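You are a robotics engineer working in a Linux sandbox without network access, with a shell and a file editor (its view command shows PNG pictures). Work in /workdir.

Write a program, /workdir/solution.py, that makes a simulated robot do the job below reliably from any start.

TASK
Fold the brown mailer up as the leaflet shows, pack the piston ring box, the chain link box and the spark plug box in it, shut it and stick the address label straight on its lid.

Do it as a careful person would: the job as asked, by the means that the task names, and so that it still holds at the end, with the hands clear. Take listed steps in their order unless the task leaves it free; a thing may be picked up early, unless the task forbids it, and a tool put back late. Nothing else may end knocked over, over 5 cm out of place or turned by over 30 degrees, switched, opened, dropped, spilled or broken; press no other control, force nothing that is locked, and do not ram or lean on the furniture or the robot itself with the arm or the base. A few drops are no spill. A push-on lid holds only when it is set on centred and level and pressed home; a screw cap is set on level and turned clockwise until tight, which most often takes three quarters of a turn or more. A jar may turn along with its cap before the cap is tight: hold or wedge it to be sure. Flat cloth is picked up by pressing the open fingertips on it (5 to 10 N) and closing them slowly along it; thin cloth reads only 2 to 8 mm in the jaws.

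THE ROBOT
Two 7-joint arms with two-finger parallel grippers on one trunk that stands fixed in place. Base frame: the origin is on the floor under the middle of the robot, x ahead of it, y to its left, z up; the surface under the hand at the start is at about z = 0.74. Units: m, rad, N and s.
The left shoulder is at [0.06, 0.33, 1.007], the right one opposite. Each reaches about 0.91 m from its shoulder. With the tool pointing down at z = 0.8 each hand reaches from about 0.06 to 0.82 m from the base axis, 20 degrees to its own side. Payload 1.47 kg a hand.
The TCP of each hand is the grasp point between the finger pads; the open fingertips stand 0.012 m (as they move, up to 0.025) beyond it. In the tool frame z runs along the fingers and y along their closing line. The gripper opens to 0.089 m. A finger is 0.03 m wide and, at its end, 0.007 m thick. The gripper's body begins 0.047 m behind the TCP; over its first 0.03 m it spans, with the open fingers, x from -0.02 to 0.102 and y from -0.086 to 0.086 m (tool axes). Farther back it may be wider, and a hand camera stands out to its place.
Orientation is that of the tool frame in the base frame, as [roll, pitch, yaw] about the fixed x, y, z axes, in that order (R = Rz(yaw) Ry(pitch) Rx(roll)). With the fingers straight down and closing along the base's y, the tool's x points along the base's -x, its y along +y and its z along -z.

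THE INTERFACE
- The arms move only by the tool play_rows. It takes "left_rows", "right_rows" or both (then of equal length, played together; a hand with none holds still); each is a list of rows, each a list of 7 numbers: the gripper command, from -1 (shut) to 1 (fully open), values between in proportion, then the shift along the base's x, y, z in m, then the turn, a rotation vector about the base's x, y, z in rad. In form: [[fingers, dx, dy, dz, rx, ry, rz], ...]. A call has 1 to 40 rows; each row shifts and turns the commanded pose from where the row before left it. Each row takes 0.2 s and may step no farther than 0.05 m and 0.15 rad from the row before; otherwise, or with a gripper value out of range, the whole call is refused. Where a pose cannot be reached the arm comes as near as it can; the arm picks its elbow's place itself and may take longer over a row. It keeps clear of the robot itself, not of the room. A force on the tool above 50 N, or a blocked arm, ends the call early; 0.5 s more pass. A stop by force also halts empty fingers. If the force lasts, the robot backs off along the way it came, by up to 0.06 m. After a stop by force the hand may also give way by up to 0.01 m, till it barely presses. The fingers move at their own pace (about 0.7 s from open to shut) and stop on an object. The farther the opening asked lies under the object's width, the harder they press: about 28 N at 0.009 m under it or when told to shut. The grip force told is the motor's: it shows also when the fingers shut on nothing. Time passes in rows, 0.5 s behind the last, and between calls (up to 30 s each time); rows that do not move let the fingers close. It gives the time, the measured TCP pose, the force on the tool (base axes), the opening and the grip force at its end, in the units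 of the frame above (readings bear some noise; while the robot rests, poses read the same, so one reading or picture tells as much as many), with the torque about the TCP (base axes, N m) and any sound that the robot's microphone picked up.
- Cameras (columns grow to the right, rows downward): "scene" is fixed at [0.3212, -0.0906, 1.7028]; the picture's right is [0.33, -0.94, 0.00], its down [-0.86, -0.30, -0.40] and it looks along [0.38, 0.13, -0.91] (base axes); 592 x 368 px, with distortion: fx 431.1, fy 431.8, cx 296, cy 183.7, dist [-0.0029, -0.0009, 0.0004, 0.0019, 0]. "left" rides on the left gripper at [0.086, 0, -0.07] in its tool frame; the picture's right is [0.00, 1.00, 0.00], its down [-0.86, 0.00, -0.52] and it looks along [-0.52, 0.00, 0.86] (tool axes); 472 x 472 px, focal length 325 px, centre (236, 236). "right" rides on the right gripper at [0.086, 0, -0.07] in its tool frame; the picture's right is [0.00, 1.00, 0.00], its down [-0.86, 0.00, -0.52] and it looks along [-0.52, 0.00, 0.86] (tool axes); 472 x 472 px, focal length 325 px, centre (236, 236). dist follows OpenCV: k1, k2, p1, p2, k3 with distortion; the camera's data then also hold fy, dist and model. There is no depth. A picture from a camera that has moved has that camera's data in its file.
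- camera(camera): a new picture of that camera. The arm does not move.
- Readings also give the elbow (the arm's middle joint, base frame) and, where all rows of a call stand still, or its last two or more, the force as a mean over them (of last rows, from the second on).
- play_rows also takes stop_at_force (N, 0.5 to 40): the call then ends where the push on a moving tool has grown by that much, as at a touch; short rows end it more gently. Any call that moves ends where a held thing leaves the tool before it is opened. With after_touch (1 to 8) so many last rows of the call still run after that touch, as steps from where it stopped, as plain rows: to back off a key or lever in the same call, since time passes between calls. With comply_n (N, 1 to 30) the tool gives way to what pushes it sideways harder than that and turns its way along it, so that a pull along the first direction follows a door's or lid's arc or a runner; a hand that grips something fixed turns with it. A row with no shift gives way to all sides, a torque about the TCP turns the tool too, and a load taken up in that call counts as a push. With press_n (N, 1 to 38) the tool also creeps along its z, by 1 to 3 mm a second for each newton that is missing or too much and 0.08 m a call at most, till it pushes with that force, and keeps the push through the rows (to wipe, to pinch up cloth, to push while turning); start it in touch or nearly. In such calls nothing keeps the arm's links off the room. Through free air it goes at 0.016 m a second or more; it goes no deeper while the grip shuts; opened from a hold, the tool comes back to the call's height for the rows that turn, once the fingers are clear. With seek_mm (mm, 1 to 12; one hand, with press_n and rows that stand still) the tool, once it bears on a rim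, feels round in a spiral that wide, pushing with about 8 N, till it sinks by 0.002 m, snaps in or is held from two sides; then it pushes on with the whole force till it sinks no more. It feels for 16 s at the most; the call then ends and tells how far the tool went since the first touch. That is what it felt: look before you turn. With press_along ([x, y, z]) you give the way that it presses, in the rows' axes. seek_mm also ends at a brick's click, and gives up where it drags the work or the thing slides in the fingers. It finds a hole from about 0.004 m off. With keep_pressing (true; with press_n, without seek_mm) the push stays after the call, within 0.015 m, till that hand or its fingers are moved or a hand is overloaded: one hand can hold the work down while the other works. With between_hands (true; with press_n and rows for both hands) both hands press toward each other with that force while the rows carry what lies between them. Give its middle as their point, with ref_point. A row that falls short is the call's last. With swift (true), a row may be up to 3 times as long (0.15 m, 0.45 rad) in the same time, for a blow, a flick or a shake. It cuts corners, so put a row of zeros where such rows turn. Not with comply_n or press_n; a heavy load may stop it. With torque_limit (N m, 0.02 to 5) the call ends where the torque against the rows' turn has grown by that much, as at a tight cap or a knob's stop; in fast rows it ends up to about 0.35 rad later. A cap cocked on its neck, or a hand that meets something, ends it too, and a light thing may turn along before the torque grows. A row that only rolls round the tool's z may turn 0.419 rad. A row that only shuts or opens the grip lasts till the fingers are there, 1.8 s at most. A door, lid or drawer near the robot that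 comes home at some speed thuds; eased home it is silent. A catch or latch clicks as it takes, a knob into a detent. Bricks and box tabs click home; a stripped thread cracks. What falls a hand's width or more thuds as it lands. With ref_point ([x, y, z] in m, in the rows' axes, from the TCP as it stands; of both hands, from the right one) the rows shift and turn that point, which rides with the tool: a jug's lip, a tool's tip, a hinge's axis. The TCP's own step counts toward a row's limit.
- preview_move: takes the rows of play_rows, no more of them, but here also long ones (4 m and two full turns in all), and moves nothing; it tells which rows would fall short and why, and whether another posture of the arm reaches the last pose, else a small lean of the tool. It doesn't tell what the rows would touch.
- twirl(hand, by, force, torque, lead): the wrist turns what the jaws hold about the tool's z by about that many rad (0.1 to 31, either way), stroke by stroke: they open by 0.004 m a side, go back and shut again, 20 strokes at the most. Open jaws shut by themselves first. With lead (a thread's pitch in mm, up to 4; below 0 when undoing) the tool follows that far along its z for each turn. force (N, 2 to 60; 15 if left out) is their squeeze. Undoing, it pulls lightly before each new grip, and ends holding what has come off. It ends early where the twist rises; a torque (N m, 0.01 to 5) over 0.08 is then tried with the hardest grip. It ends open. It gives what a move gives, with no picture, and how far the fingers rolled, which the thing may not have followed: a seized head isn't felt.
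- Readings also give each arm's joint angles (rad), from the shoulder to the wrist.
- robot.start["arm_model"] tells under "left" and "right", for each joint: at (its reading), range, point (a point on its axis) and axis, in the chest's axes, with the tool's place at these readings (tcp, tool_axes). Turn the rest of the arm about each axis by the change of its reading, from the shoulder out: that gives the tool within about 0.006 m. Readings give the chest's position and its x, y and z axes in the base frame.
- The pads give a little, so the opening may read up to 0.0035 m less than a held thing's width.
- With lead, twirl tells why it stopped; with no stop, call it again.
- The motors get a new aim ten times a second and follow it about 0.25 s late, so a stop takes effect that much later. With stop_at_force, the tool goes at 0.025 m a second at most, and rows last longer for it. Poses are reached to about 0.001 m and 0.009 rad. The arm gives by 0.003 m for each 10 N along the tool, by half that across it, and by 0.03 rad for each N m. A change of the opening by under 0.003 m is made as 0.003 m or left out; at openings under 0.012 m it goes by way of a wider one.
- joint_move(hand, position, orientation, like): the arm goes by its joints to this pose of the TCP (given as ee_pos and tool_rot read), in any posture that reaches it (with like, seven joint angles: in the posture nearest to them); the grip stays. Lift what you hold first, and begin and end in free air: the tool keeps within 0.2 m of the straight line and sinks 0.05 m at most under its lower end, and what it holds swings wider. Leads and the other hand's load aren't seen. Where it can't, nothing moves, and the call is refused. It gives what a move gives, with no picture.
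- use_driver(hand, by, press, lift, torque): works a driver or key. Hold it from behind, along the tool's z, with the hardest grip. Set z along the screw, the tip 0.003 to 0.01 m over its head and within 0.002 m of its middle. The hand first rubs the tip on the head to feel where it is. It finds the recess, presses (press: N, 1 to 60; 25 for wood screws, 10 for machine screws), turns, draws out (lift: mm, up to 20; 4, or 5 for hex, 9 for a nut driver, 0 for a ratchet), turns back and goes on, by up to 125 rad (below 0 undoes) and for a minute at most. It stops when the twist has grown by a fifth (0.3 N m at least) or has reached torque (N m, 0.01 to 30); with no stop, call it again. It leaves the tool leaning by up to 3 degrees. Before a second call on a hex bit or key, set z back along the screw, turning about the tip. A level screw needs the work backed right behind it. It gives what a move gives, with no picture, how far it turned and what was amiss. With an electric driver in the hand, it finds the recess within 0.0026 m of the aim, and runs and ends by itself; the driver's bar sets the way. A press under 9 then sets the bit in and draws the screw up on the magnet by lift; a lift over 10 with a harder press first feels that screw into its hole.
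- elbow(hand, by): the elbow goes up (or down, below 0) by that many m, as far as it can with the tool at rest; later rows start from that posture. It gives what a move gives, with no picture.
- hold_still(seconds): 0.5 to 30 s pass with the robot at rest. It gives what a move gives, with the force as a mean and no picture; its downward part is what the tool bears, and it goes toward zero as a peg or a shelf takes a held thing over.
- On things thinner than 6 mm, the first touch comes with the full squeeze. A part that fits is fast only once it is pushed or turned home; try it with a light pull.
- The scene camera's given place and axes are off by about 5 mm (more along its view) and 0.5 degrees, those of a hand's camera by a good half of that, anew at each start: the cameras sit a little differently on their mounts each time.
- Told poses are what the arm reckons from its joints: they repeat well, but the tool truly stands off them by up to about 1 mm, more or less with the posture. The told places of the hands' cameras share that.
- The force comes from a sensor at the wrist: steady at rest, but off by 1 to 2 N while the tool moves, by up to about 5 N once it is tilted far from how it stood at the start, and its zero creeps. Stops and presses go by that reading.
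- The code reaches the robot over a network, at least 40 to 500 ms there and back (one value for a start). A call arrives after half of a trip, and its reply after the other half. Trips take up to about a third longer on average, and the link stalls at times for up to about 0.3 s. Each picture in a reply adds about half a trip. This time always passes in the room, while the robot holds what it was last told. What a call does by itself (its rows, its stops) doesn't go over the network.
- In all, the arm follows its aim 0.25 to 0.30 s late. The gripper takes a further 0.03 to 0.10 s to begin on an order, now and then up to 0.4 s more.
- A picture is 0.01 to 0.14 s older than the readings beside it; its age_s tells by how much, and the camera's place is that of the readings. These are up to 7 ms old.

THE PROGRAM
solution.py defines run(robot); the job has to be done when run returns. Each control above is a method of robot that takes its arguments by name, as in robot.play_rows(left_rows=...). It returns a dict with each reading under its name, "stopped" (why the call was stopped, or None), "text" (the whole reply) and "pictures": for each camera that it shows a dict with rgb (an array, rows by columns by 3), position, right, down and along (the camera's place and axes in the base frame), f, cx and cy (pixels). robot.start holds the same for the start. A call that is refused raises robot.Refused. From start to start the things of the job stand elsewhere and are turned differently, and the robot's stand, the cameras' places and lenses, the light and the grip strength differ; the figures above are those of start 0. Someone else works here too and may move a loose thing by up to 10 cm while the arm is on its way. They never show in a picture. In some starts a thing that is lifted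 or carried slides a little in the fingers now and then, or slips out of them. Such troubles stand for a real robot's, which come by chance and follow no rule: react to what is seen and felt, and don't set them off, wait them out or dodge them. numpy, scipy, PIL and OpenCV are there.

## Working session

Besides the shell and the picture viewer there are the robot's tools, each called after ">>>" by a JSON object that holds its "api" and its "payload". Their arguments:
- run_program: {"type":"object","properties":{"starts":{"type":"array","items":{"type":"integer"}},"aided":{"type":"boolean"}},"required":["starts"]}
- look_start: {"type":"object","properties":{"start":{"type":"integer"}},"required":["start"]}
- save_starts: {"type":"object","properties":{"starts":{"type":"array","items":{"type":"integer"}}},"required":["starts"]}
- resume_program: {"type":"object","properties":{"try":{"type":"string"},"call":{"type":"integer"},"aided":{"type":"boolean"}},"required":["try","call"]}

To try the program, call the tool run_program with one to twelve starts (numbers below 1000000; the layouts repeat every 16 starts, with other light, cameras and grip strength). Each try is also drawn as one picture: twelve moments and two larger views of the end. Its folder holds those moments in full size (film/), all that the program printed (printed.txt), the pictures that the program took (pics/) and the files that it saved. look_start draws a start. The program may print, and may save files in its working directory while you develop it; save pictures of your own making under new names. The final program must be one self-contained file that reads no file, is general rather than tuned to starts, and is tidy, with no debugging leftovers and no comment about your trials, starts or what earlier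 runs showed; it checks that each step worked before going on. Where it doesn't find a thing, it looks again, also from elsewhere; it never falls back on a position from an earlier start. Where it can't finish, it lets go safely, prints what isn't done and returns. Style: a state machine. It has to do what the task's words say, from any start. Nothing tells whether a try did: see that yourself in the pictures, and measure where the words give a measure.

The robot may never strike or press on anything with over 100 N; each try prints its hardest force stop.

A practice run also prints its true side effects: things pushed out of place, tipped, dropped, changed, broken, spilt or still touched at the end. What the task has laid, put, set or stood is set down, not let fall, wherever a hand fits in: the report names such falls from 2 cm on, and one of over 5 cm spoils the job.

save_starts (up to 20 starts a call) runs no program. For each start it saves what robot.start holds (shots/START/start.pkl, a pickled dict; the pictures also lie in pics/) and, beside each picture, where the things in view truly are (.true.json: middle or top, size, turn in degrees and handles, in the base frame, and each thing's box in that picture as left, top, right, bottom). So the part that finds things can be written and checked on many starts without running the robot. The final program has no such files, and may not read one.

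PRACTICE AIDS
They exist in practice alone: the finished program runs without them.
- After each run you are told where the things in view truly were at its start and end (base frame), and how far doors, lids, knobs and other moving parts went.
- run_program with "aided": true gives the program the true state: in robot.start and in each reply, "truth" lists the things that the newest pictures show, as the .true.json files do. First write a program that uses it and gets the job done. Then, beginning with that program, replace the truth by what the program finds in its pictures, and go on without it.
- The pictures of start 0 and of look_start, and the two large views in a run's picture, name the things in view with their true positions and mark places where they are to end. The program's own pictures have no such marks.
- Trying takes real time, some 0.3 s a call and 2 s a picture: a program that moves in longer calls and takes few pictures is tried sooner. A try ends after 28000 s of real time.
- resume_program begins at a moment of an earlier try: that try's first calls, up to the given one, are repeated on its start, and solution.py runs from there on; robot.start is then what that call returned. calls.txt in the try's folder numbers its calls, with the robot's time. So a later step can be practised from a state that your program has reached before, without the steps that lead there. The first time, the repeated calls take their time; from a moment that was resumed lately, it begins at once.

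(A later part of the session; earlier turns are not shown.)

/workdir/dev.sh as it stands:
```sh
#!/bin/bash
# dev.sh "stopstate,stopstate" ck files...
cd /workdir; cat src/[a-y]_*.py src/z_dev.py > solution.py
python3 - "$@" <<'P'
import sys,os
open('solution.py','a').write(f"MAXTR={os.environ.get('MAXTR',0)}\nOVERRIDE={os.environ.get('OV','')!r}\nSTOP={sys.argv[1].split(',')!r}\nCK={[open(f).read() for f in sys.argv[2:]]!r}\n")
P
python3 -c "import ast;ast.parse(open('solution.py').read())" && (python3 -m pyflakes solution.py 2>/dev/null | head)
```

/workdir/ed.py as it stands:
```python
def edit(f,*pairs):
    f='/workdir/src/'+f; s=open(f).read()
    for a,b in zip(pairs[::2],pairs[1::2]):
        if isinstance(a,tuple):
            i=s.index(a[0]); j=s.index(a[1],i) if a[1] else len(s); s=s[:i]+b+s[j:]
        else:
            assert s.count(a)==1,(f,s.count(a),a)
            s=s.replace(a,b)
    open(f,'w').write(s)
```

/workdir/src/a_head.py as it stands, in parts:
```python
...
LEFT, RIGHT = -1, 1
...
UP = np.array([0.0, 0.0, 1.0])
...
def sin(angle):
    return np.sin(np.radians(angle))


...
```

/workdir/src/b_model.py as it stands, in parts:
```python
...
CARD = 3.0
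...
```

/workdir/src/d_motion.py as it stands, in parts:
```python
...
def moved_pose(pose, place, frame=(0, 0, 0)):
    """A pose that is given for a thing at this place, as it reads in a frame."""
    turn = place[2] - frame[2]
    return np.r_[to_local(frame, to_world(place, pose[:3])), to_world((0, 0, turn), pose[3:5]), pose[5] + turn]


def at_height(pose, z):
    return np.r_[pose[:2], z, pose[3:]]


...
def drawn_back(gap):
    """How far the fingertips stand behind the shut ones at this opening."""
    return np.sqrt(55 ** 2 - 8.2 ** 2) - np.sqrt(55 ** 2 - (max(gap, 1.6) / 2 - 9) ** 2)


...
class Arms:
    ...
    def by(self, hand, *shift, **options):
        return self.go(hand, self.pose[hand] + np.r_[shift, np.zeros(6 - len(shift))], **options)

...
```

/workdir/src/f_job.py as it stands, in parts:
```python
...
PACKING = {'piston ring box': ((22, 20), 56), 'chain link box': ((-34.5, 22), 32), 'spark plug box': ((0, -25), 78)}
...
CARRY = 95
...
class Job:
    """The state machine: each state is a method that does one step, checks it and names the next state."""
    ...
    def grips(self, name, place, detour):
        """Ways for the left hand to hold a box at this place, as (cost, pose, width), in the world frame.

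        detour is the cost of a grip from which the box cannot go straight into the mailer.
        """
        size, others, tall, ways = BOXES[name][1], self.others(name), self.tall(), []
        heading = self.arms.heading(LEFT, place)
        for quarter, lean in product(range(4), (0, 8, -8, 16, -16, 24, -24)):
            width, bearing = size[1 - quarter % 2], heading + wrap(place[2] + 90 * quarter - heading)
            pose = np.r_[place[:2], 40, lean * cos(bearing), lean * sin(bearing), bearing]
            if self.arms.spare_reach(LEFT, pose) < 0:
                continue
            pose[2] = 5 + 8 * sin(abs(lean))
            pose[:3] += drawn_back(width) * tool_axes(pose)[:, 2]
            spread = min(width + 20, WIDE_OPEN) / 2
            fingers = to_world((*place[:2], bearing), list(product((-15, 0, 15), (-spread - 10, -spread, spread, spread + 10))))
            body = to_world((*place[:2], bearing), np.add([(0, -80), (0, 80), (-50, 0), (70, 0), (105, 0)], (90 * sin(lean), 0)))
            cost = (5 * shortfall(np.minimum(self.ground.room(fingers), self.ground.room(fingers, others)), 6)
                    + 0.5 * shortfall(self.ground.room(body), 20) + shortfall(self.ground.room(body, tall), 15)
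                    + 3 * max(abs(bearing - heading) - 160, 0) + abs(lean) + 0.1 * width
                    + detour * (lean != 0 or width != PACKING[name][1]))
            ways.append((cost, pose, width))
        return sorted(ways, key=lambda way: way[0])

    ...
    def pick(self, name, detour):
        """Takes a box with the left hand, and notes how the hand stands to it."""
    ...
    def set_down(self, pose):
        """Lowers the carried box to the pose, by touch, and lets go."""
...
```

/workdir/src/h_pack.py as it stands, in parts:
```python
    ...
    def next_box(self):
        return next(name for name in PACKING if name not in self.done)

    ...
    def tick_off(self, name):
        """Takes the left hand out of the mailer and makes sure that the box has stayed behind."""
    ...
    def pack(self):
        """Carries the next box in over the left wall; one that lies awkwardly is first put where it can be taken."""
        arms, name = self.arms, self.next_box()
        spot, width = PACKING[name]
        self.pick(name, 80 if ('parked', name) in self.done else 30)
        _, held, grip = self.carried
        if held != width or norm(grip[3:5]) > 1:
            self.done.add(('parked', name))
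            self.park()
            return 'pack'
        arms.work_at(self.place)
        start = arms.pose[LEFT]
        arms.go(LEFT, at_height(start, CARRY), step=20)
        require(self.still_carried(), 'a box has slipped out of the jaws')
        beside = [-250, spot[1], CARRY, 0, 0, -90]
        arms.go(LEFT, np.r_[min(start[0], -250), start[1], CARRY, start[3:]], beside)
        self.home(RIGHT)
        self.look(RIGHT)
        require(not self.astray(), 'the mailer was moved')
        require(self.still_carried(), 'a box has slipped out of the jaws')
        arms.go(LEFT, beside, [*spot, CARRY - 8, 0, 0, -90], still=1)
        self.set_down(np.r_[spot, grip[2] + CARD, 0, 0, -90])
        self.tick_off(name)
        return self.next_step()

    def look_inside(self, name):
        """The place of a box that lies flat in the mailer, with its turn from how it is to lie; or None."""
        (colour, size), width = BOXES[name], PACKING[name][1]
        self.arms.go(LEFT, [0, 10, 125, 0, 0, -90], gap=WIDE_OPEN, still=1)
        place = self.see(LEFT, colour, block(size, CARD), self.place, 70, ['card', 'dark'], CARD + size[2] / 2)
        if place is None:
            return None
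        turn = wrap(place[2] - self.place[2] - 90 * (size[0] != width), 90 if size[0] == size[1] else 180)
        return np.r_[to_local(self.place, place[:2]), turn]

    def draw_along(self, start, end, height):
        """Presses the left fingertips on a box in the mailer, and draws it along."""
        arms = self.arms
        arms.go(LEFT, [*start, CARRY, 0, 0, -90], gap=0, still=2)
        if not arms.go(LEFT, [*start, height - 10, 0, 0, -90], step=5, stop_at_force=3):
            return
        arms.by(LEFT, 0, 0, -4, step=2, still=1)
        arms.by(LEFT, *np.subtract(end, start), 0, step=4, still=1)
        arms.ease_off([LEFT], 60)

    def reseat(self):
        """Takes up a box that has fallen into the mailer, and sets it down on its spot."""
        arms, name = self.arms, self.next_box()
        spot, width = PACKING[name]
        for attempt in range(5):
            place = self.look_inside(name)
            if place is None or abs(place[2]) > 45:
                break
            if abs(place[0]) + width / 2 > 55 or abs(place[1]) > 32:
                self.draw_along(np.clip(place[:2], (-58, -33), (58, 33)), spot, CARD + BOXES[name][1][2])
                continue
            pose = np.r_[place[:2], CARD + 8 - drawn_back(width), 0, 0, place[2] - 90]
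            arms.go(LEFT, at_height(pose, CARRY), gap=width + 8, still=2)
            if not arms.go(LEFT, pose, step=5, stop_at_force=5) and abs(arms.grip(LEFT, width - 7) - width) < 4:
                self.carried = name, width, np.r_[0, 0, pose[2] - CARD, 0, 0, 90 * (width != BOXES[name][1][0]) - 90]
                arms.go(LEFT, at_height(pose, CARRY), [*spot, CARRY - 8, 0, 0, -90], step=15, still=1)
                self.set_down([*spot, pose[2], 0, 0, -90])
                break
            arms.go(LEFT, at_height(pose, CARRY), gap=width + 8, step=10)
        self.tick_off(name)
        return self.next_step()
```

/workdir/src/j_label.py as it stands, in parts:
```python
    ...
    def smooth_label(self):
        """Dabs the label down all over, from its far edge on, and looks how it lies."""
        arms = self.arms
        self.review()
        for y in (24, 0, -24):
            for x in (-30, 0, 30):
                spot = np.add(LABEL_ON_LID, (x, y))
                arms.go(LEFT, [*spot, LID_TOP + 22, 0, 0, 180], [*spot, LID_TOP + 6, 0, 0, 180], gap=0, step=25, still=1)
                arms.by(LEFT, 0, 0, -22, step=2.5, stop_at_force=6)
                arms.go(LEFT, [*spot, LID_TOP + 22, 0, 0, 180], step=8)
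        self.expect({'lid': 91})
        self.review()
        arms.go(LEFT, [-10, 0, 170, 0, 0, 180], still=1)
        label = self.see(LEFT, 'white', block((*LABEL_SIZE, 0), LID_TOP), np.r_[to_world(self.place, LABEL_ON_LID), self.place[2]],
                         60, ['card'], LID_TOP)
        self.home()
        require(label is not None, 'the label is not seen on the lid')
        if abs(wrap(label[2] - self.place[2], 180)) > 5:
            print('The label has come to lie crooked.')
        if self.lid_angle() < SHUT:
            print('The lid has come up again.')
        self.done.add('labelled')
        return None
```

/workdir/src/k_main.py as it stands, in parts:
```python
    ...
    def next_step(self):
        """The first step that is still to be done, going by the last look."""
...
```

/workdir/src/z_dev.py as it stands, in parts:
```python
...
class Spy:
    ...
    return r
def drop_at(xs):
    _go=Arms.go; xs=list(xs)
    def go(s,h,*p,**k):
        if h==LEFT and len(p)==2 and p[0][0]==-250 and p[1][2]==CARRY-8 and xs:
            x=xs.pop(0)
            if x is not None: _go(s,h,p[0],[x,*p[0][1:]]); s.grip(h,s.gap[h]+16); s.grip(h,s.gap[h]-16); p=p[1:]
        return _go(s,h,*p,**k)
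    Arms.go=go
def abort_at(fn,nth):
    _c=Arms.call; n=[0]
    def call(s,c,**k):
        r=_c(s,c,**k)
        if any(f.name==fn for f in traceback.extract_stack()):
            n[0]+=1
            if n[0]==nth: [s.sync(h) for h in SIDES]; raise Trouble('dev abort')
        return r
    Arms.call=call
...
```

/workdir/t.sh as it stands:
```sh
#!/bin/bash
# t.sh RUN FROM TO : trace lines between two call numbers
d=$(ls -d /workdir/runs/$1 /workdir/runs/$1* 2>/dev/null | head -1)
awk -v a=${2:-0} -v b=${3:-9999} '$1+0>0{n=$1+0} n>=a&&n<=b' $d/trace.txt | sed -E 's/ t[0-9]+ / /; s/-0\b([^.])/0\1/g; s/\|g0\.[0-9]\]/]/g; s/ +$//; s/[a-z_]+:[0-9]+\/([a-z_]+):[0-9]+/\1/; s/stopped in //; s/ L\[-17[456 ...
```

>>> {"api": "run_program", "payload": {"starts": [3,8], "aided": true}}

```text
start 3: the program ran to its end; ended at 1363 s after 580 calls; force stops 1, the hardest at 50 N; side effects: ring box was dropped, not set down; link box was dropped, not set down; plug box was dropped, not set down; piston ring box was let fall 9 cm into its place; chain link box was let fall 7 cm into its place; spark plug box was let fall 10 cm into its place; picture: runs/098_start3/film.png
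truly, at the start (base frame, m): brown mailer middle [0.561, -0.011, 0.741], turned 15.0 degrees; piston ring box middle [0.674, 0.319, 0.748], turned 99.0 degrees; brown mailer inside top [0.56, -0.007, 0.743], turned 15.0 degrees; chain link box middle [0.487, 0.364, 0.748], turned 101.0 degrees; spark plug box middle [0.594, 0.394, 0.75], turned 179.0 degrees; address label middle [0.636, -0.201, 0.815], turned -124.0 degrees; brown mailer left front ear middle [0.474, -0.121, 0.741], turned to -0.0 degrees (shut 90.0, open 0.0); brown mailer left outer wall middle [0.442, -0.042, 0.741], turned to -0.0 degrees (shut 90.0, open 0.0); brown mailer left wall top middle [0.409, -0.051, 0.741], turned to -0.0 degrees (shut 90.0, open 0.0); brown mailer left inner wall middle [0.375, -0.059, 0.741], turned to 0.0 degrees (shut 90.0, open 0.0); brown mailer front wall middle [0.582, -0.094, 0.741], turned to 0.0 degrees (shut 90.0, open 0.0); brown mailer left back ear middle [0.432, 0.042, 0.741], turned to 0.0 degrees (shut 90.0, open 0.0); new cylinder barrel middle [0.44, 0.528, 0.778], turned -90.0 degrees; brown mailer back wall middle [0.539, 0.072, 0.741], turned to -0.0 degrees (shut 90.0, open 0.0); brown mailer tuck flap middle [0.498, 0.23, 0.741], turned to -0.0 degrees (shut 90.0, open 0.0); label feeder middle [0.676, -0.228, 0.777], turned -124.0 degrees
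truly, at the end (base frame, m): brown mailer middle [0.422, -0.031, 0.741], turned -87.0 degrees; piston ring box middle [0.439, 0.012, 0.751], turned 2.0 degrees; brown mailer inside top [0.426, -0.031, 0.743], turned -87.0 degrees; chain link box middle [0.441, 0.025, 0.767], turned -5.0 degrees; spark plug box middle [0.395, 0.003, 0.753], turned 89.0 degrees; address label middle [0.636, -0.201, 0.815], turned -124.0 degrees; brown mailer right lid wing middle [0.511, -0.13, 0.847], turned to -0.5 degrees (shut 90.0, open 0.0); brown mailer left lid wing middle [0.501, 0.075, 0.847], turned to -1.3 degrees (shut 90.0, open 0.0); brown mailer right wall top middle [0.427, -0.119, 0.805], turned to 79.7 degrees (shut 90.0, open 0.0); brown mailer left wall top middle [0.418, 0.056, 0.805], turned to 81.6 degrees (shut 90.0, open 0.0); brown mailer tuck flap middle [0.552, -0.025, 0.913], turned to 0.5 degrees (shut 90.0, open 0.0); brown mailer lid middle [0.506, -0.027, 0.847], turned to -35.9 degrees (shut 90.0, open 0.0); brown mailer right outer wall middle [0.427, -0.122, 0.773], turned to 89.6 degrees (shut 90.0, open 0.0); brown mailer right inner wall middle [0.426, -0.115, 0.775], turned to 99.5 degrees (shut 90.0, open 0.0); brown mailer left outer wall middle [0.418, 0.059, 0.773], turned to 89.6 degrees (shut 90.0, open 0.0); brown mailer left inner wall middle [0.418, 0.052, 0.775], turned to 97.7 degrees (shut 90.0, open 0.0)
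truly, parts that move: brown mailer left front ear turns from 90 (shut) to 0 (open) degrees: -0 at the start, -36.9 to 154.9 on the way, 89.5 at the end; brown mailer left outer wall turns from 90 (shut) to 0 (open) degrees: -0 at the start, -0 to 90.5 on the way, 89.6 at the end; brown mailer left wall top turns from 90 (shut) to 0 (open) degrees: -0 at the start, -0.3 to 83.2 on the way, 81.6 at the end; brown mailer left inner wall turns from 90 (shut) to 0 (open) degrees: 0 at the start, 0 to 154.4 on the way, 97.7 at the end; brown mailer front wall turns from 90 (shut) to 0 (open) degrees: 0 at the start, -1.8 to 149.1 on the way, 89.4 at the end; brown mailer left back ear turns from 90 (shut) to 0 (open) degrees: 0 at the start, -60.6 to 153.7 on the way, 89.5 at the end; brown mailer back wall turns from 90 (shut) to 0 (open) degrees: -0 at the start, -0.1 to 155.7 on the way, 90.5 at the end; brown mailer tuck flap turns from 90 (shut) to 0 (open) degrees: -0 at the start, -0 to 1.9 on the way, 0.5 at the end
pack@445:a box has slipped out of the jaws; pack@512:a box has slipped out of the jaws; pack@553:a box has slipped out of the jaws; END; fold_wing; 580

start 8: the program ran to its end; ended at 1181 s after 534 calls; force stops 0; side effects: ring box was dropped, not set down; link box was dropped, not set down; piston ring box was let fall 8 cm into its place; chain link box was let fall 7 cm into its place; picture: runs/098_start8/film.png
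truly, at the start (base frame, m): brown mailer middle [0.614, 0.048, 0.741], turned -125.0 degrees; piston ring box middle [0.547, 0.376, 0.748], turned 129.0 degrees; brown mailer inside top [0.617, 0.045, 0.743], turned -125.0 degrees; chain link box middle [0.691, 0.371, 0.748], turned 46.0 degrees; spark plug box middle [0.498, 0.229, 0.75], turned -19.0 degrees; address label middle [0.713, -0.229, 0.815], turned -103.0 degrees; brown mailer right inner wall middle [0.504, -0.109, 0.741], turned to 0.0 degrees (shut 90.0, open 0.0); brown mailer right wall top middle [0.524, -0.081, 0.741], turned to 0.0 degrees (shut 90.0, open 0.0); brown mailer right outer wall middle [0.544, -0.053, 0.741], turned to -0.0 degrees (shut 90.0, open 0.0); brown mailer right front ear middle [0.481, 0.005, 0.741], turned to -0.0 degrees (shut 90.0, open 0.0); brown mailer right back ear middle [0.619, -0.092, 0.741], turned to 0.0 degrees (shut 90.0, open 0.0); brown mailer front wall middle [0.544, 0.097, 0.741], turned to 0.0 degrees (shut 90.0, open 0.0); brown mailer right lid wing middle [0.694, -0.134, 0.741], turned to 0.0 degrees (shut 90.0, open 0.0); brown mailer back wall middle [0.684, -0.001, 0.741], turned to -0.0 degrees (shut 90.0, open 0.0); new cylinder barrel middle [0.49, 0.528, 0.778], turned -90.0 degrees; label feeder middle [0.759, -0.24, 0.777], turned -103.0 degrees
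truly, at the end (base frame, m): brown mailer middle [0.479, -0.001, 0.741], turned -90.0 degrees; piston ring box middle [0.497, -0.027, 0.751], turned 89.0 degrees; brown mailer inside top [0.483, -0.001, 0.743], turned -90.0 degrees; chain link box middle [0.498, 0.034, 0.751], turned 0.0 degrees; spark plug box middle [0.452, -0.001, 0.753], turned 89.0 degrees; address label middle [0.713, -0.229, 0.815], turned -103.0 degrees; brown mailer left lid wing middle [0.562, 0.101, 0.848], turned to -1.3 degrees (shut 90.0, open 0.0); brown mailer right lid wing middle [0.562, -0.104, 0.848], turned to -0.8 degrees (shut 90.0, open 0.0); brown mailer right wall top middle [0.479, -0.089, 0.805], turned to 78.3 degrees (shut 90.0, open 0.0); brown mailer left wall top middle [0.479, 0.086, 0.805], turned to 81.8 degrees (shut 90.0, open 0.0); brown mailer tuck flap middle [0.605, -0.001, 0.915], turned to 0.5 degrees (shut 90.0, open 0.0); brown mailer lid middle [0.561, -0.001, 0.848], turned to -33.9 degrees (shut 90.0, open 0.0); brown mailer right outer wall middle [0.479, -0.092, 0.773], turned to 89.7 degrees (shut 90.0, open 0.0); brown mailer left outer wall middle [0.479, 0.09, 0.773], turned to 89.6 degrees (shut 90.0, open 0.0); brown mailer right inner wall middle [0.479, -0.085, 0.775], turned to 100.9 degrees (shut 90.0, open 0.0); brown mailer left inner wall middle [0.479, 0.082, 0.775], turned to 97.4 degrees (shut 90.0, open 0.0)
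truly, parts that move: brown mailer right inner wall turns from 90 (shut) to 0 (open) degrees: 0 at the start, 0 to 154.5 on the way, 100.9 at the end; brown mailer right wall top turns from 90 (shut) to 0 (open) degrees: 0 at the start, 0 to 81.9 on the way, 78.3 at the end; brown mailer right outer wall turns from 90 (shut) to 0 (open) degrees: -0 at the start, -0.1 to 90.5 on the way, 89.7 at the end; brown mailer right front ear turns from 90 (shut) to 0 (open) degrees: -0 at the start, -40.6 to 150.3 on the way, 89.5 at the end; brown mailer right back ear turns from 90 (shut) to 0 (open) degrees: 0 at the start, -44.9 to 153.2 on the way, 89.5 at the end; brown mailer front wall turns from 90 (shut) to 0 (open) degrees: 0 at the start, -3.1 to 150 on the way, 89.8 at the end; brown mailer right lid wing turns from 90 (shut) to 0 (open) degrees: 0 at the start, -1.1 to 0.2 on the way, -0.8 at the end; brown mailer back wall turns from 90 (shut) to 0 (open) degrees: -0 at the start, -0 to 151.3 on the way, 90.5 at the end
pack@414:a box has slipped out of the jaws; pack@462:a box has slipped out of the jaws; END; fold_wing; 534
```

```bash
cd /workdir && for s in 3 8; do echo "== $s"; W=100 ./t.sh 098_start$s 400 660 | awk '/STATE reseat/{p=1} /tick_off|STATE pack|STATE fold/{p=0} p' | grep -v -E "^[0-9]+ (look|home|swing_to|back_off|look_insi|ease_off|set_down) |PULL" | sed -E 's/ M .* (row [0-9]+).*/ \1/' | head -44; done
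```

```text
== 3
STATE reseat 460 -1
  SEE piston ring box -50.8 433.1 -88.3 err 0.2 -0.9 -0.3
463 draw_alon L[-44 18 95|1 1 0] M 1 2 0 0
464 draw_alon L[-44 19 19|0 1 1] row 18
465 draw_alon L[-43 20 19|-2 -2 8] M 2 3 0 0
466 draw_alon L[24 19 19|-2 1 12] M 40 5 0 0
  SEE piston ring box -11.2 444.5 1.5 err -1.2 5.5 -0.5
471 reseat:1496 L[-5 30 94|1 1 0|g63.9] M 40 5 0 0
472 reseat:1497 L[-4 30 55|0 1 0|g63.9] row 10
473 reseat:1502 L[-5 29 95|0 0 0|g63.9] M 39 5 0 0
  SEE piston ring box -11.7 445.3 1.4 err -1.7 6.3 -0.6
476 reseat:1496 L[-5 30 95|0 0 0|g63.9] M 39 5 0 0
477 reseat:1497 L[-6 30 55|0 1 1|g63.9] row 10
478 reseat:1502 L[-5 30 96|0 1 0|g63.9] M 38 5 0 0
  SEE piston ring box -12.6 445.0 1.1 err -1.6 6.0 -0.9
481 reseat:1496 L[-5 30 95|1 0 0|g63.9] M 38 5 0 0
482 reseat:1497 L[-6 30 55|0 0 1|g63.9] row 10
483 reseat:1502 L[-6 30 95|0 0 0|g63.9] M 38 5 0 0
  SEE piston ring box -13.2 445.0 1.4 err -1.2 6.0 -0.6
486 reseat:1496 L[-7 30 94|0 0 0|g63.9] M 38 5 0 0
487 reseat:1497 L[-7 30 55|0 0 1|g63.9] row 10
488 reseat:1502 L[-6 30 95|0 1 0|g63.9] M 37 5 0 0
STATE reseat 527 -1
  SEE chain link box None err
STATE reseat 568 -1
  SEE spark plug box None err
== 8
STATE reseat 429 -1
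  SEE piston ring box 0.0 499.8 -8.4 err 0.0 2.8 0.6
432 reseat:1496 L[0 21 95|0 0 0|g63.5] M -2 0 0 0
433 reseat:1497 L[-1 22 8|0 0 0|g63.5] M -2 0 0 0
434 grip L[-1 22 8|0 0 0|g55.1/17] M -1 0 0 0
435 reseat:1499 L[22 20 87|1 0 0|g55.1/17] M -1 0 0 0
438 grip L[22 20 8|0 0 0|g61.5] M -1 0 0 0
STATE reseat 478 -1
  SEE chain link box -38.9 501.5 -82.5 err 0.1 2.5 0.5
481 draw_alon L[-39 23 95|0 0 0] M 0 0 0 0
482 draw_alon L[-39 23 19|1 0 1] row 18
483 draw_alon L[-39 24 19|-1 -2 8] M 0 1 0 0
484 draw_alon L[-34 23 19|-2 0 9] M 2 1 0 0
  SEE chain link box -36.7 501.8 -82.2 err 0.3 1.8 0.8
489 reseat:1496 L[-36 23 95|0 0 0|g40.3] M 2 1 0 0
490 reseat:1497 L[-37 23 14|0 0 0|g40.3] row 17
491 reseat:1502 L[-37 24 95|0 0 0|g40.3] M 1 1 0 0
  SEE chain link box -37.7 501.9 -82.3 err 0.3 1.9 0.7
494 reseat:1496 L[-38 24 95|0 0 0|g39.7] M 1 1 0 0
495 reseat:1497 L[-37 24 12|2 0 3|g39.7] M 1 1 0 0
496 grip L[-38 24 11|0 0 0|g31.9/18] M 1 1 0 0
497 reseat:1499 L[-35 22 87|0 0 0|g31.9/18] M 1 1 0 0
500 grip L[-35 22 11|1 0 0|g37.1] M 1 1 0 0
```

```bash
cd /workdir; ls runs/095_start17/ck_045*; sed -n '453,456p' runs/095_start17/calls.txt;  MAXTR=4 OV='PACKING["piston ring box"]=((-22,20),56)' ./dev.sh pack runs/095_start17/ck_0455_recover.b64
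```

```text
runs/095_start17/ck_0455_recover.b64
453 1017.0 s camera
454 1020.5 s play_rows
455 1021.4 s play_rows
456 1023.0 s play_rows
```

>>> {"api": "resume_program", "payload": {"try": "095_start17", "call": 455, "aided": true}}

```text
start 17: the program ran to its end; ended at 1092 s after 36 calls; force stops 1, the hardest at 50 N; side effects: ring box was dropped, not set down; piston ring box was let fall 7 cm into its place; picture: runs/099_start17/film.png
truly, at the start (base frame, m): brown mailer middle [0.454, -0.142, 0.741], turned -81.0 degrees; piston ring box middle [0.708, 0.054, 0.748], turned 110.0 degrees; brown mailer inside top [0.458, -0.141, 0.743], turned -81.0 degrees; chain link box middle [0.571, 0.142, 0.748], turned -66.0 degrees; spark plug box middle [0.624, 0.244, 0.75], turned -107.0 degrees; address label middle [0.594, -0.346, 0.815], turned -84.0 degrees; brown mailer left inner wall middle [0.425, 0.048, 0.741], turned to 0.0 degrees (shut 90.0, open 0.0); brown mailer right wall top middle [0.478, -0.297, 0.741], turned to 0.0 degrees (shut 90.0, open 0.0); brown mailer left wall top middle [0.43, 0.014, 0.741], turned to 0.0 degrees (shut 90.0, open 0.0); brown mailer right outer wall middle [0.472, -0.263, 0.741], turned to -0.0 degrees (shut 90.0, open 0.0); brown mailer right inner wall middle [0.483, -0.331, 0.741], turned to 0.0 degrees (shut 90.0, open 0.0); brown mailer right front ear middle [0.387, -0.264, 0.741], turned to -0.0 degrees (shut 90.0, open 0.0); new cylinder barrel middle [0.44, 0.378, 0.778], turned -90.0 degrees; brown mailer left outer wall middle [0.435, -0.021, 0.741], turned to -0.0 degrees (shut 90.0, open 0.0); brown mailer right back ear middle [0.554, -0.239, 0.741], turned to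 0.0 degrees (shut 90.0, open 0.0); label feeder middle [0.642, -0.341, 0.777], turned -84.0 degrees
truly, at the end (base frame, m): brown mailer middle [0.428, -0.055, 0.741], turned -90.0 degrees; piston ring box middle [0.449, -0.033, 0.751], turned 90.0 degrees; brown mailer inside top [0.432, -0.055, 0.743], turned -90.0 degrees; chain link box middle [0.549, 0.181, 0.748], turned -90.0 degrees; spark plug box middle [0.624, 0.244, 0.75], turned -107.0 degrees; address label middle [0.594, -0.346, 0.815], turned -84.0 degrees; brown mailer left lid wing middle [0.513, 0.049, 0.847], turned to -1.1 degrees (shut 90.0, open 0.0); brown mailer right lid wing middle [0.514, -0.157, 0.847], turned to -0.6 degrees (shut 90.0, open 0.0); brown mailer right wall top middle [0.429, -0.142, 0.805], turned to 79.6 degrees (shut 90.0, open 0.0); brown mailer left wall top middle [0.428, 0.033, 0.805], turned to 78.4 degrees (shut 90.0, open 0.0); brown mailer tuck flap middle [0.56, -0.054, 0.911], turned to 0.5 degrees (shut 90.0, open 0.0); brown mailer lid middle [0.513, -0.054, 0.847], turned to -36.9 degrees (shut 90.0, open 0.0); brown mailer right outer wall middle [0.429, -0.146, 0.773], turned to 89.6 degrees (shut 90.0, open 0.0); brown mailer left outer wall middle [0.428, 0.036, 0.773], turned to 89.7 degrees (shut 90.0, open 0.0); brown mailer right inner wall middle [0.429, -0.138, 0.775], turned to 99.6 degrees (shut 90.0, open 0.0); brown mailer left inner wall middle [0.428, 0.029, 0.775], turned to 100.8 degrees (shut 90.0, open 0.0)
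truly, parts that move: brown mailer left inner wall turns from 90 (shut) to 0 (open) degrees: 0 at the start, 0 to 154.6 on the way, 100.8 at the end; brown mailer right wall top turns from 90 (shut) to 0 (open) degrees: 0 at the start, 0 to 85.6 on the way, 79.6 at the end; brown mailer left wall top turns from 90 (shut) to 0 (open) degrees: 0 at the start, -0.2 to 81.9 on the way, 78.4 at the end; brown mailer right outer wall turns from 90 (shut) to 0 (open) degrees: -0 at the start, -0 to 90.5 on the way, 89.6 at the end; brown mailer right inner wall turns from 90 (shut) to 0 (open) degrees: 0 at the start, 0 to 154.5 on the way, 99.6 at the end; brown mailer right front ear turns from 90 (shut) to 0 (open) degrees: -0 at the start, -42.3 to 152.1 on the way, 89.5 at the end; brown mailer left outer wall turns from 90 (shut) to 0 (open) degrees: -0 at the start, -0.1 to 90.5 on the way, 89.7 at the end; brown mailer right back ear turns from 90 (shut) to 0 (open) degrees: 0 at the start, -60 to 152.4 on the way, 89.5 at the end
END; pack; 491
```

```bash
cd /workdir; cat > e.py <<'E'
from ed import edit
edit('f_job.py',
"pose[2] = 5 + 8 * sin(abs(lean))","pose[2] = 3.5 + 12 * sin(abs(lean))",
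"abs(arms.grip(LEFT, width - 7) - width) < 4:","abs(arms.grip(LEFT, width - 9) - width) < 4:")
edit('h_pack.py',
"        beside = [-250, spot[1], CARRY, 0, 0, -90]\n        arms.go(LEFT, np.r_[min(start[0], -250), start[1], CARRY, start[3:]], beside)\n",
"        arms.go(LEFT, np.r_[min(start[0], -250), start[1], CARRY, start[3:]], at(-250, 79))\n",
"        self.pick(name, 80 if",'''
        def at(x, clearance):
            return np.array([x, spot[1], grip[2] + clearance, 0, 0, -90])

        self.pick(name, 80 if''',
("        arms.go(LEFT, beside, [*spot","        self.tick_off(name)"),
'''        arms.go(LEFT, at(-250, 79), at(width / 2 - 66, 79), step=20, still=1)
        arms.go(LEFT, at(width / 2 - 66, 42), at(spot[0], 36), step=12, still=1)
        self.set_down(at(spot[0], CARD))
''',
("    def draw_along(",""),
'''    def nudge(self, place, width):
        """Pushes a box that lies by a side wall toward the mailer's middle, where the open hand fits round it."""
        arms, side, reach = self.arms, np.sign(place[0]), abs(place[0]) + width / 2
        behind = np.array([side * min(reach + 8, 77), np.clip(place[1], -33, 22), 10, -side * 22, 0, -90])
        arms.go(LEFT, at_height(behind, CARRY), gap=0, still=2)
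        if not arms.go(LEFT, behind, step=5, stop_at_force=3):
            arms.go(LEFT, np.r_[side * 55, behind[1:]], step=4, still=1)
            arms.by(LEFT, side * 3, 0, 0)
        arms.go(LEFT, at_height(arms.pose[LEFT], CARRY), step=15)

    def reseat(self):
        """Takes up a box that has slipped into the mailer, and sets it down on its spot."""
        arms, name = self.arms, self.next_box()
        spot, width = PACKING[name]
        for _ in range(4):
            place = self.look_inside(name)
            if place is None or abs(place[2]) > 45:
                break
            if abs(place[0]) + width / 2 > 54:
                self.nudge(place, width)
                continue
            pose = np.r_[place[0], np.clip(place[1], -33, 22), CARD + 8 - drawn_back(width), 0, 0, place[2] - 90]
            arms.go(LEFT, at_height(pose, CARRY), gap=width + 8, still=2)
            if not arms.go(LEFT, pose, step=5, stop_at_force=5) and abs(arms.grip(LEFT, width - 9) - width) < 4:
                grip = moved_pose(pose - np.r_[CARD * UP, 0, 0, 0], np.zeros(3), place)
                self.carried, goal = (name, width, grip), moved_pose(at_height(grip, pose[2]), (*spot, 0))
                arms.go(LEFT, at_height(pose, pose[2] + 25), at_height(goal, pose[2] + 25), step=10, still=1)
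                self.set_down(goal)
                break
            arms.go(LEFT, at_height(pose, CARRY), gap=width + 8, step=10)
        self.tick_off(name)
        return self.next_step()

''')
edit('z_dev.py',("def drop_at(","def abort_at("),'''def drop_at(xs):
    _sd=Job.set_down; xs=list(xs)
    def sd(j,pose):
        s=j.arms
        if xs and traceback.extract_stack()[-2].name=='pack':
            x=xs.pop(0)
            if x is not None: s.go(LEFT,[*x[:2],pose[2]+38,0,0,-90+x[2]],still=1); s.grip(LEFT,s.gap[LEFT]+17); s.grip(LEFT,s.gap[LEFT]-17)
        return _sd(j,pose)
    Job.set_down=sd
''')
E
python3 e.py && sed -n 1,60p src/h_pack.py | grep -n "at(" ; MAXTR=8 OV='a=which({.561:[(-38,20,0),(-50,22,0),(-27,-25,0)],.454:[None],.614:[(-30,10,12),(-45,15,-8),(-10,-30,6)]}); drop_at(a)' ./dev.sh fold_wing
```

```text
26:        def at(x, clearance):
35:        arms.work_at(self.place)
39:        arms.go(LEFT, np.r_[min(start[0], -250), start[1], CARRY, start[3:]], at(-250, 79))
44:        arms.go(LEFT, at(-250, 79), at(width / 2 - 66, 79), step=20, still=1)
45:        arms.go(LEFT, at(width / 2 - 66, 42), at(spot[0], 36), step=12, still=1)
46:        self.set_down(at(spot[0], CARD))
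```

>>> {"api": "run_program", "payload": {"starts": [3,8], "aided": true}}

```text
start 3: the program ran to its end; ended at 1315 s after 546 calls; force stops 0; side effects: piston ring box was let fall 4 cm into its place; chain link box was let fall 2 cm into its place; spark plug box was let fall 4 cm into its place; picture: runs/100_start3/film.png
truly, at the start (base frame, m): brown mailer middle [0.561, -0.011, 0.741], turned 15.0 degrees; piston ring box middle [0.674, 0.319, 0.748], turned 99.0 degrees; brown mailer inside top [0.56, -0.007, 0.743], turned 15.0 degrees; chain link box middle [0.487, 0.364, 0.748], turned 101.0 degrees; spark plug box middle [0.594, 0.394, 0.75], turned 179.0 degrees; address label middle [0.636, -0.201, 0.815], turned -124.0 degrees; brown mailer left front ear middle [0.474, -0.121, 0.741], turned to -0.0 degrees (shut 90.0, open 0.0); brown mailer left outer wall middle [0.442, -0.042, 0.741], turned to -0.0 degrees (shut 90.0, open 0.0); brown mailer left wall top middle [0.409, -0.051, 0.741], turned to -0.0 degrees (shut 90.0, open 0.0); brown mailer left inner wall middle [0.375, -0.059, 0.741], turned to 0.0 degrees (shut 90.0, open 0.0); brown mailer front wall middle [0.582, -0.094, 0.741], turned to 0.0 degrees (shut 90.0, open 0.0); brown mailer left back ear middle [0.432, 0.042, 0.741], turned to 0.0 degrees (shut 90.0, open 0.0); new cylinder barrel middle [0.44, 0.528, 0.778], turned -90.0 degrees; brown mailer back wall middle [0.539, 0.072, 0.741], turned to -0.0 degrees (shut 90.0, open 0.0); brown mailer tuck flap middle [0.498, 0.23, 0.741], turned to -0.0 degrees (shut 90.0, open 0.0); label feeder middle [0.676, -0.228, 0.777], turned -124.0 degrees
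truly, at the end (base frame, m): brown mailer middle [0.426, 0.019, 0.741], turned -87.0 degrees; piston ring box middle [0.442, 0.057, 0.751], turned 0.0 degrees; brown mailer inside top [0.43, 0.02, 0.743], turned -87.0 degrees; chain link box middle [0.445, 0.069, 0.767], turned 4.0 degrees; spark plug box middle [0.4, 0.044, 0.753], turned 92.0 degrees; address label middle [0.636, -0.201, 0.815], turned -124.0 degrees; brown mailer right lid wing middle [0.516, -0.079, 0.847], turned to -0.5 degrees (shut 90.0, open 0.0); brown mailer left lid wing middle [0.507, 0.126, 0.847], turned to -1.2 degrees (shut 90.0, open 0.0); brown mailer right wall top middle [0.43, -0.068, 0.805], turned to 81.7 degrees (shut 90.0, open 0.0); brown mailer left wall top middle [0.422, 0.107, 0.805], turned to 82.6 degrees (shut 90.0, open 0.0); brown mailer tuck flap middle [0.558, 0.025, 0.911], turned to 0.5 degrees (shut 90.0, open 0.0); brown mailer lid middle [0.511, 0.023, 0.847], turned to -37.0 degrees (shut 90.0, open 0.0); brown mailer right outer wall middle [0.43, -0.072, 0.773], turned to 89.6 degrees (shut 90.0, open 0.0); brown mailer right inner wall middle [0.43, -0.064, 0.775], turned to 97.6 degrees (shut 90.0, open 0.0); brown mailer left outer wall middle [0.422, 0.11, 0.773], turned to 89.6 degrees (shut 90.0, open 0.0); brown mailer right back ear middle [0.46, -0.067, 0.771], turned to 89.5 degrees (shut 90.0, open 0.0)
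truly, parts that move: brown mailer left front ear turns from 90 (shut) to 0 (open) degrees: -0 at the start, -35.8 to 155.3 on the way, 89.5 at the end; brown mailer left outer wall turns from 90 (shut) to 0 (open) degrees: -0 at the start, -0.1 to 90.5 on the way, 89.6 at the end; brown mailer left wall top turns from 90 (shut) to 0 (open) degrees: -0 at the start, -0.3 to 84 on the way, 82.6 at the end; brown mailer left inner wall turns from 90 (shut) to 0 (open) degrees: 0 at the start, 0 to 154.6 on the way, 96.7 at the end; brown mailer front wall turns from 90 (shut) to 0 (open) degrees: 0 at the start, -1.3 to 148.9 on the way, 89.4 at the end; brown mailer left back ear turns from 90 (shut) to 0 (open) degrees: 0 at the start, -62 to 154.3 on the way, 89.5 at the end; brown mailer back wall turns from 90 (shut) to 0 (open) degrees: -0 at the start, -0.1 to 156.2 on the way, 90.5 at the end; brown mailer tuck flap turns from 90 (shut) to 0 (open) degrees: -0 at the start, -0 to 2.4 on the way, 0.5 at the end
pack@417:a box has slipped out of the jaws; pack@477:a box has slipped out of the jaws; pack@519:a box has slipped out of the jaws; END; fold_wing; 546

start 8: the program ran to its end; ended at 1262 s after 569 calls; force stops 0; side effects: piston ring box was let fall 4 cm into its place; chain link box was let fall 2 cm into its place; picture: runs/100_start8/film.png
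truly, at the start (base frame, m): brown mailer middle [0.614, 0.048, 0.741], turned -125.0 degrees; piston ring box middle [0.547, 0.376, 0.748], turned 129.0 degrees; brown mailer inside top [0.617, 0.045, 0.743], turned -125.0 degrees; chain link box middle [0.691, 0.371, 0.748], turned 46.0 degrees; spark plug box middle [0.498, 0.229, 0.75], turned -19.0 degrees; address label middle [0.713, -0.229, 0.815], turned -103.0 degrees; brown mailer right inner wall middle [0.504, -0.109, 0.741], turned to 0.0 degrees (shut 90.0, open 0.0); brown mailer right wall top middle [0.524, -0.081, 0.741], turned to 0.0 degrees (shut 90.0, open 0.0); brown mailer right outer wall middle [0.544, -0.053, 0.741], turned to -0.0 degrees (shut 90.0, open 0.0); brown mailer right front ear middle [0.481, 0.005, 0.741], turned to -0.0 degrees (shut 90.0, open 0.0); brown mailer right back ear middle [0.619, -0.092, 0.741], turned to 0.0 degrees (shut 90.0, open 0.0); brown mailer front wall middle [0.544, 0.097, 0.741], turned to 0.0 degrees (shut 90.0, open 0.0); brown mailer right lid wing middle [0.694, -0.134, 0.741], turned to 0.0 degrees (shut 90.0, open 0.0); brown mailer back wall middle [0.684, -0.001, 0.741], turned to -0.0 degrees (shut 90.0, open 0.0); new cylinder barrel middle [0.49, 0.528, 0.778], turned -90.0 degrees; label feeder middle [0.759, -0.24, 0.777], turned -103.0 degrees
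truly, at the end (base frame, m): brown mailer middle [0.479, 0.0, 0.741], turned -90.0 degrees; piston ring box middle [0.49, 0.026, 0.751], turned 102.0 degrees; brown mailer inside top [0.483, 0.0, 0.743], turned -90.0 degrees; chain link box middle [0.495, 0.042, 0.767], turned -8.0 degrees; spark plug box middle [0.439, 0.0, 0.753], turned 91.0 degrees; address label middle [0.713, -0.229, 0.815], turned -103.0 degrees; brown mailer left lid wing middle [0.564, 0.103, 0.847], turned to -1.3 degrees (shut 90.0, open 0.0); brown mailer right lid wing middle [0.563, -0.103, 0.847], turned to -0.8 degrees (shut 90.0, open 0.0); brown mailer left wall top middle [0.479, 0.088, 0.805], turned to 83.2 degrees (shut 90.0, open 0.0); brown mailer right wall top middle [0.479, -0.088, 0.805], turned to 78.8 degrees (shut 90.0, open 0.0); brown mailer tuck flap middle [0.609, 0.0, 0.913], turned to 0.6 degrees (shut 90.0, open 0.0); brown mailer lid middle [0.563, 0.0, 0.847], turned to -35.8 degrees (shut 90.0, open 0.0); brown mailer left outer wall middle [0.479, 0.091, 0.773], turned to 89.6 degrees (shut 90.0, open 0.0); brown mailer right outer wall middle [0.479, -0.091, 0.773], turned to 89.7 degrees (shut 90.0, open 0.0); brown mailer left inner wall middle [0.479, 0.084, 0.774], turned to 96.1 degrees (shut 90.0, open 0.0); brown mailer right inner wall middle [0.479, -0.084, 0.775], turned to 100.4 degrees (shut 90.0, open 0.0)
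truly, parts that move: brown mailer right inner wall turns from 90 (shut) to 0 (open) degrees: 0 at the start, 0 to 154.5 on the way, 100.4 at the end; brown mailer right wall top turns from 90 (shut) to 0 (open) degrees: 0 at the start, 0 to 81.7 on the way, 78.8 at the end; brown mailer right outer wall turns from 90 (shut) to 0 (open) degrees: -0 at the start, -0 to 90.5 on the way, 89.7 at the end; brown mailer right front ear turns from 90 (shut) to 0 (open) degrees: -0 at the start, -39.2 to 150.9 on the way, 89.5 at the end; brown mailer right back ear turns from 90 (shut) to 0 (open) degrees: 0 at the start, -53.5 to 152.3 on the way, 89.5 at the end; brown mailer front wall turns from 90 (shut) to 0 (open) degrees: 0 at the start, -3.2 to 149.7 on the way, 89.9 at the end; brown mailer right lid wing turns from 90 (shut) to 0 (open) degrees: 0 at the start, -1.2 to 0.2 on the way, -0.8 at the end; brown mailer back wall turns from 90 (shut) to 0 (open) degrees: -0 at the start, -0 to 153.7 on the way, 90.5 at the end
pack@411:a box has slipped out of the jaws; pack@470:a box has slipped out of the jaws; pack@531:a box has slipped out of the jaws; END; fold_wing; 569
```

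```bash
cd /workdir && for s in 3 8; do echo "== $s"; W=100 ./t.sh 100_start$s 400 660 | awk '/STATE reseat/{p=1} /tick_off|STATE pack|STATE fold/{p=0} p' | grep -v -E "^[0-9]+ (look|home|swing_to|back_off|look_insi|ease_off|set_down) |PULL|\|.* 95\|| 95\|" | sed -E 's/ M .* (row [0-9]+).*/ \1/' | head -40; done
```

```text
== 3
STATE reseat 432 -1
  SEE piston ring box -56.0 445.5 -0.1 err -1.0 5.5 -0.1
436 nudge L[-74 22 16|1 1 1] row 17
  SEE piston ring box -56.8 445.4 -0.1 err -1.8 4.4 -0.1
441 nudge L[-74 22 16|1 1 1] row 17
  SEE piston ring box -56.5 445.9 0.0 err -1.5 4.9 0.0
446 nudge L[-74 22 16|1 1 1] row 17
  SEE piston ring box -56.9 446.0 0.1 err -1.9 5.0 0.1
451 nudge L[-75 22 16|0 1 2] row 17
STATE reseat 492 -1
  SEE chain link box None err
STATE reseat 535 -1
  SEE spark plug box None err
== 8
STATE reseat 426 -1
  SEE piston ring box -30.8 493.6 -80.3 err 0.2 7.6 -0.3
429 nudge L[-67 16 96|0 1 0] M -1 -1 0 0
430 nudge L[-68 16 21|0 1 1] row 17
431 nudge L[-67 16 94|0 1 0] M -1 0 0 0
  SEE piston ring box -30.7 493.4 -80.3 err 0.3 7.4 -0.3
434 nudge L[-66 15 94|0 1 0] M -1 0 0 0
435 nudge L[-66 15 21|0 1 1] row 17
  SEE piston ring box -30.9 493.9 -80.3 err 0.1 6.9 -0.3
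439 nudge L[-67 17 94|0 1 0] M -1 0 0 0
440 nudge L[-66 17 21|0 1 1] row 17
  SEE piston ring box -30.6 494.4 -80.3 err -0.6 7.4 -0.3
445 nudge L[-67 17 21|0 1 1] row 17
446 nudge L[-67 17 94|0 1 0] M -1 0 0 0
STATE reseat 486 -1
  SEE chain link box -49.9 500.6 80.1 err -4.9 8.6 0.1
490 nudge L[-74 22 33|1 1 2] row 14
  SEE chain link box -49.2 505.0 80.2 err -4.2 12.0 0.2
495 nudge L[-73 22 33|1 0 2] row 14
  SEE chain link box -49.7 501.5 80.1 err -4.7 8.5 0.1
499 nudge L[-74 22 94|0 1 0] M -1 0 0 0
500 nudge L[-74 22 33|1 0 2] row 14
  SEE chain link box -48.2 506.1 80.4 err -4.2 12.1 0.4
505 nudge L[-72 22 33|1 1 2] row 14
STATE reseat 546 -1
  SEE spark plug box -8.8 451.4 4.3 err 1.2 2.4 0.3
549 reseat:1500 L[-10 -28 94|0 0 0|g86.1] M -1 0 0 0
550 reseat:1501 L[-9 -27 8|1 0 1|g86.1] row 19
  SEE spark plug box -8.8 451.3 4.4 err 0.2 2.3 0.4
554 reseat:1500 L[-10 -28 94|0 0 0|g86.1] M -1 0 0 0
555 reseat:1501 L[-10 -28 2|0 0 0|g86.1] M -1 0 0 0
556 grip L[-10 -28 2|0 0 1|g78.0/23] M -1 0 0 0
557 reseat:1504 L[0 -26 27|0 0 0|g78.0/23] M -1 0 0 0
559 grip L[0 -25 18|0 0 0|g83.2] M -1 0 0 0
```

```bash
cd /workdir && cat > e.py <<'E'
from ed import edit
edit('h_pack.py',
("    def nudge(","    def reseat("),"",
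"['card', 'dark']","['card']",
('        """Takes up a box that has slipped into',"            pose = np.r_[place[0]"),
'''        """Takes up a box that has slipped into the mailer and sets it on its spot, if the open hand fits round it."""
        arms, name = self.arms, self.next_box()
        spot, width = PACKING[name]
        for _ in range(3):
            place = self.look_inside(name)
            if place is None or abs(place[2]) > 30 or abs(place[0]) + width / 2 > 59:
                print(f'The {name} stays where it has fallen in the mailer.')
                break
''')
E
python3 e.py; awk 'length>120{print FILENAME":"FNR": "$0}' src/[a-y]_*.py; sed -n 20,50p src/h_pack.py
```

```text
src/c_vision.py:155:         colours = sample(view.rgb, at[:, None] + (offset[:, None] + np.arange(-2.5, 3, 0.5))[..., None] * normals[:, None])
src/c_vision.py:209:             angles = np.arange(low, high, step) if step == 6 else np.clip(folds[name] + np.arange(-14, 15, step), low, high)
src/d_motion.py:334:             self.go(hand, *[pose(angle) for angle in np.linspace(start, end, int((end - start) / 2.5) + 2)[1:]], step=10)
src/f_job.py:98:                     place, score = search(self.view(hand), kind, shape, self.arms.pose[hand][:2], 300, turns, cell, level)
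src/f_job.py:152:                     self.arms.play({hand: [self.arms.pose[hand] + [0, shift, 0, 0, 0, 0]] for hand in hands}, step=45, still=1)
src/f_job.py:296:             fingers = to_world((*place[:2], bearing), list(product((-15, 0, 15), (-spread - 10, -spread, spread, spread + 10))))
src/f_job.py:297:             body = to_world((*place[:2], bearing), np.add([(0, -80), (0, 80), (-50, 0), (70, 0), (105, 0)], (90 * sin(lean), 0)))
src/f_job.py:357:         arms.go(LEFT, pose + np.r_[4 * UP, 0, 0, 0], step=5, stop_at_force=5) or arms.by(LEFT, 0, 0, -6, step=1.5, stop_at_force=3)
src/g_fold.py:61:         arms.go(LEFT, *left([150, 200, 230, 10, 0, 90], np.add(behind_flap(angle, -40, 15), [0, 15, 0, 0, 0, 0])), step=45)
src/g_fold.py:72:         arms.go(LEFT, *left(*[behind_wall(*stop) for stop in ((52, 135), (52, 110), (50, 90, 40), (50, 70, 45))]), step=6)
src/g_fold.py:108:         go([126, -60, 13, 12, 0, 262], [124, -35, 13, 14, 0, 262], [118, -22, 13, 16, 0, 262], [100, -20, 13, 18, 0, 262],
src/i_shut.py:56:         go(*[wing_push(*stop) for stop in ((0, -5), (30, -8), (60, -18), (90, -28), (120, -30), (140, -30), (157, -30))],
src/j_label.py:105:                 arms.go(LEFT, [*spot, LID_TOP + 22, 0, 0, 180], [*spot, LID_TOP + 6, 0, 0, 180], gap=0, step=25, still=1)
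src/j_label.py:111:         label = self.see(LEFT, 'white', block((*LABEL_SIZE, 0), LID_TOP), np.r_[to_world(self.place, LABEL_ON_LID), self.place[2]],
src/k_main.py:37:             if not carrying[hand] and arms.gap[hand] < 1 < arms.opening(hand) or hand == RIGHT and 'label laid' in self.done:

    def pack(self):
        """Carries the next box in over the left wall; one that lies awkwardly is first put where it can be taken."""
        arms, name = self.arms, self.next_box()
        spot, width = PACKING[name]

        def at(x, clearance):
            return np.array([x, spot[1], grip[2] + clearance, 0, 0, -90])

        self.pick(name, 80 if ('parked', name) in self.done else 30)
        _, held, grip = self.carried
        if held != width or norm(grip[3:5]) > 1:
            self.done.add(('parked', name))
            self.park()
            return 'pack'
        arms.work_at(self.place)
        start = arms.pose[LEFT]
        arms.go(LEFT, at_height(start, CARRY), step=20)
        require(self.still_carried(), 'a box has slipped out of the jaws')
        arms.go(LEFT, np.r_[min(start[0], -250), start[1], CARRY, start[3:]], at(-250, 79))
        self.home(RIGHT)
        self.look(RIGHT)
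        require(not self.astray(), 'the mailer was moved')
        require(self.still_carried(), 'a box has slipped out of the jaws')
        arms.go(LEFT, at(-250, 79), at(width / 2 - 66, 79), step=20, still=1)
        arms.go(LEFT, at(width / 2 - 66, 42), at(spot[0], 36), step=12, still=1)
        self.set_down(at(spot[0], CARD))
        self.tick_off(name)
        return self.next_step()

    def look_inside(self, name):
```

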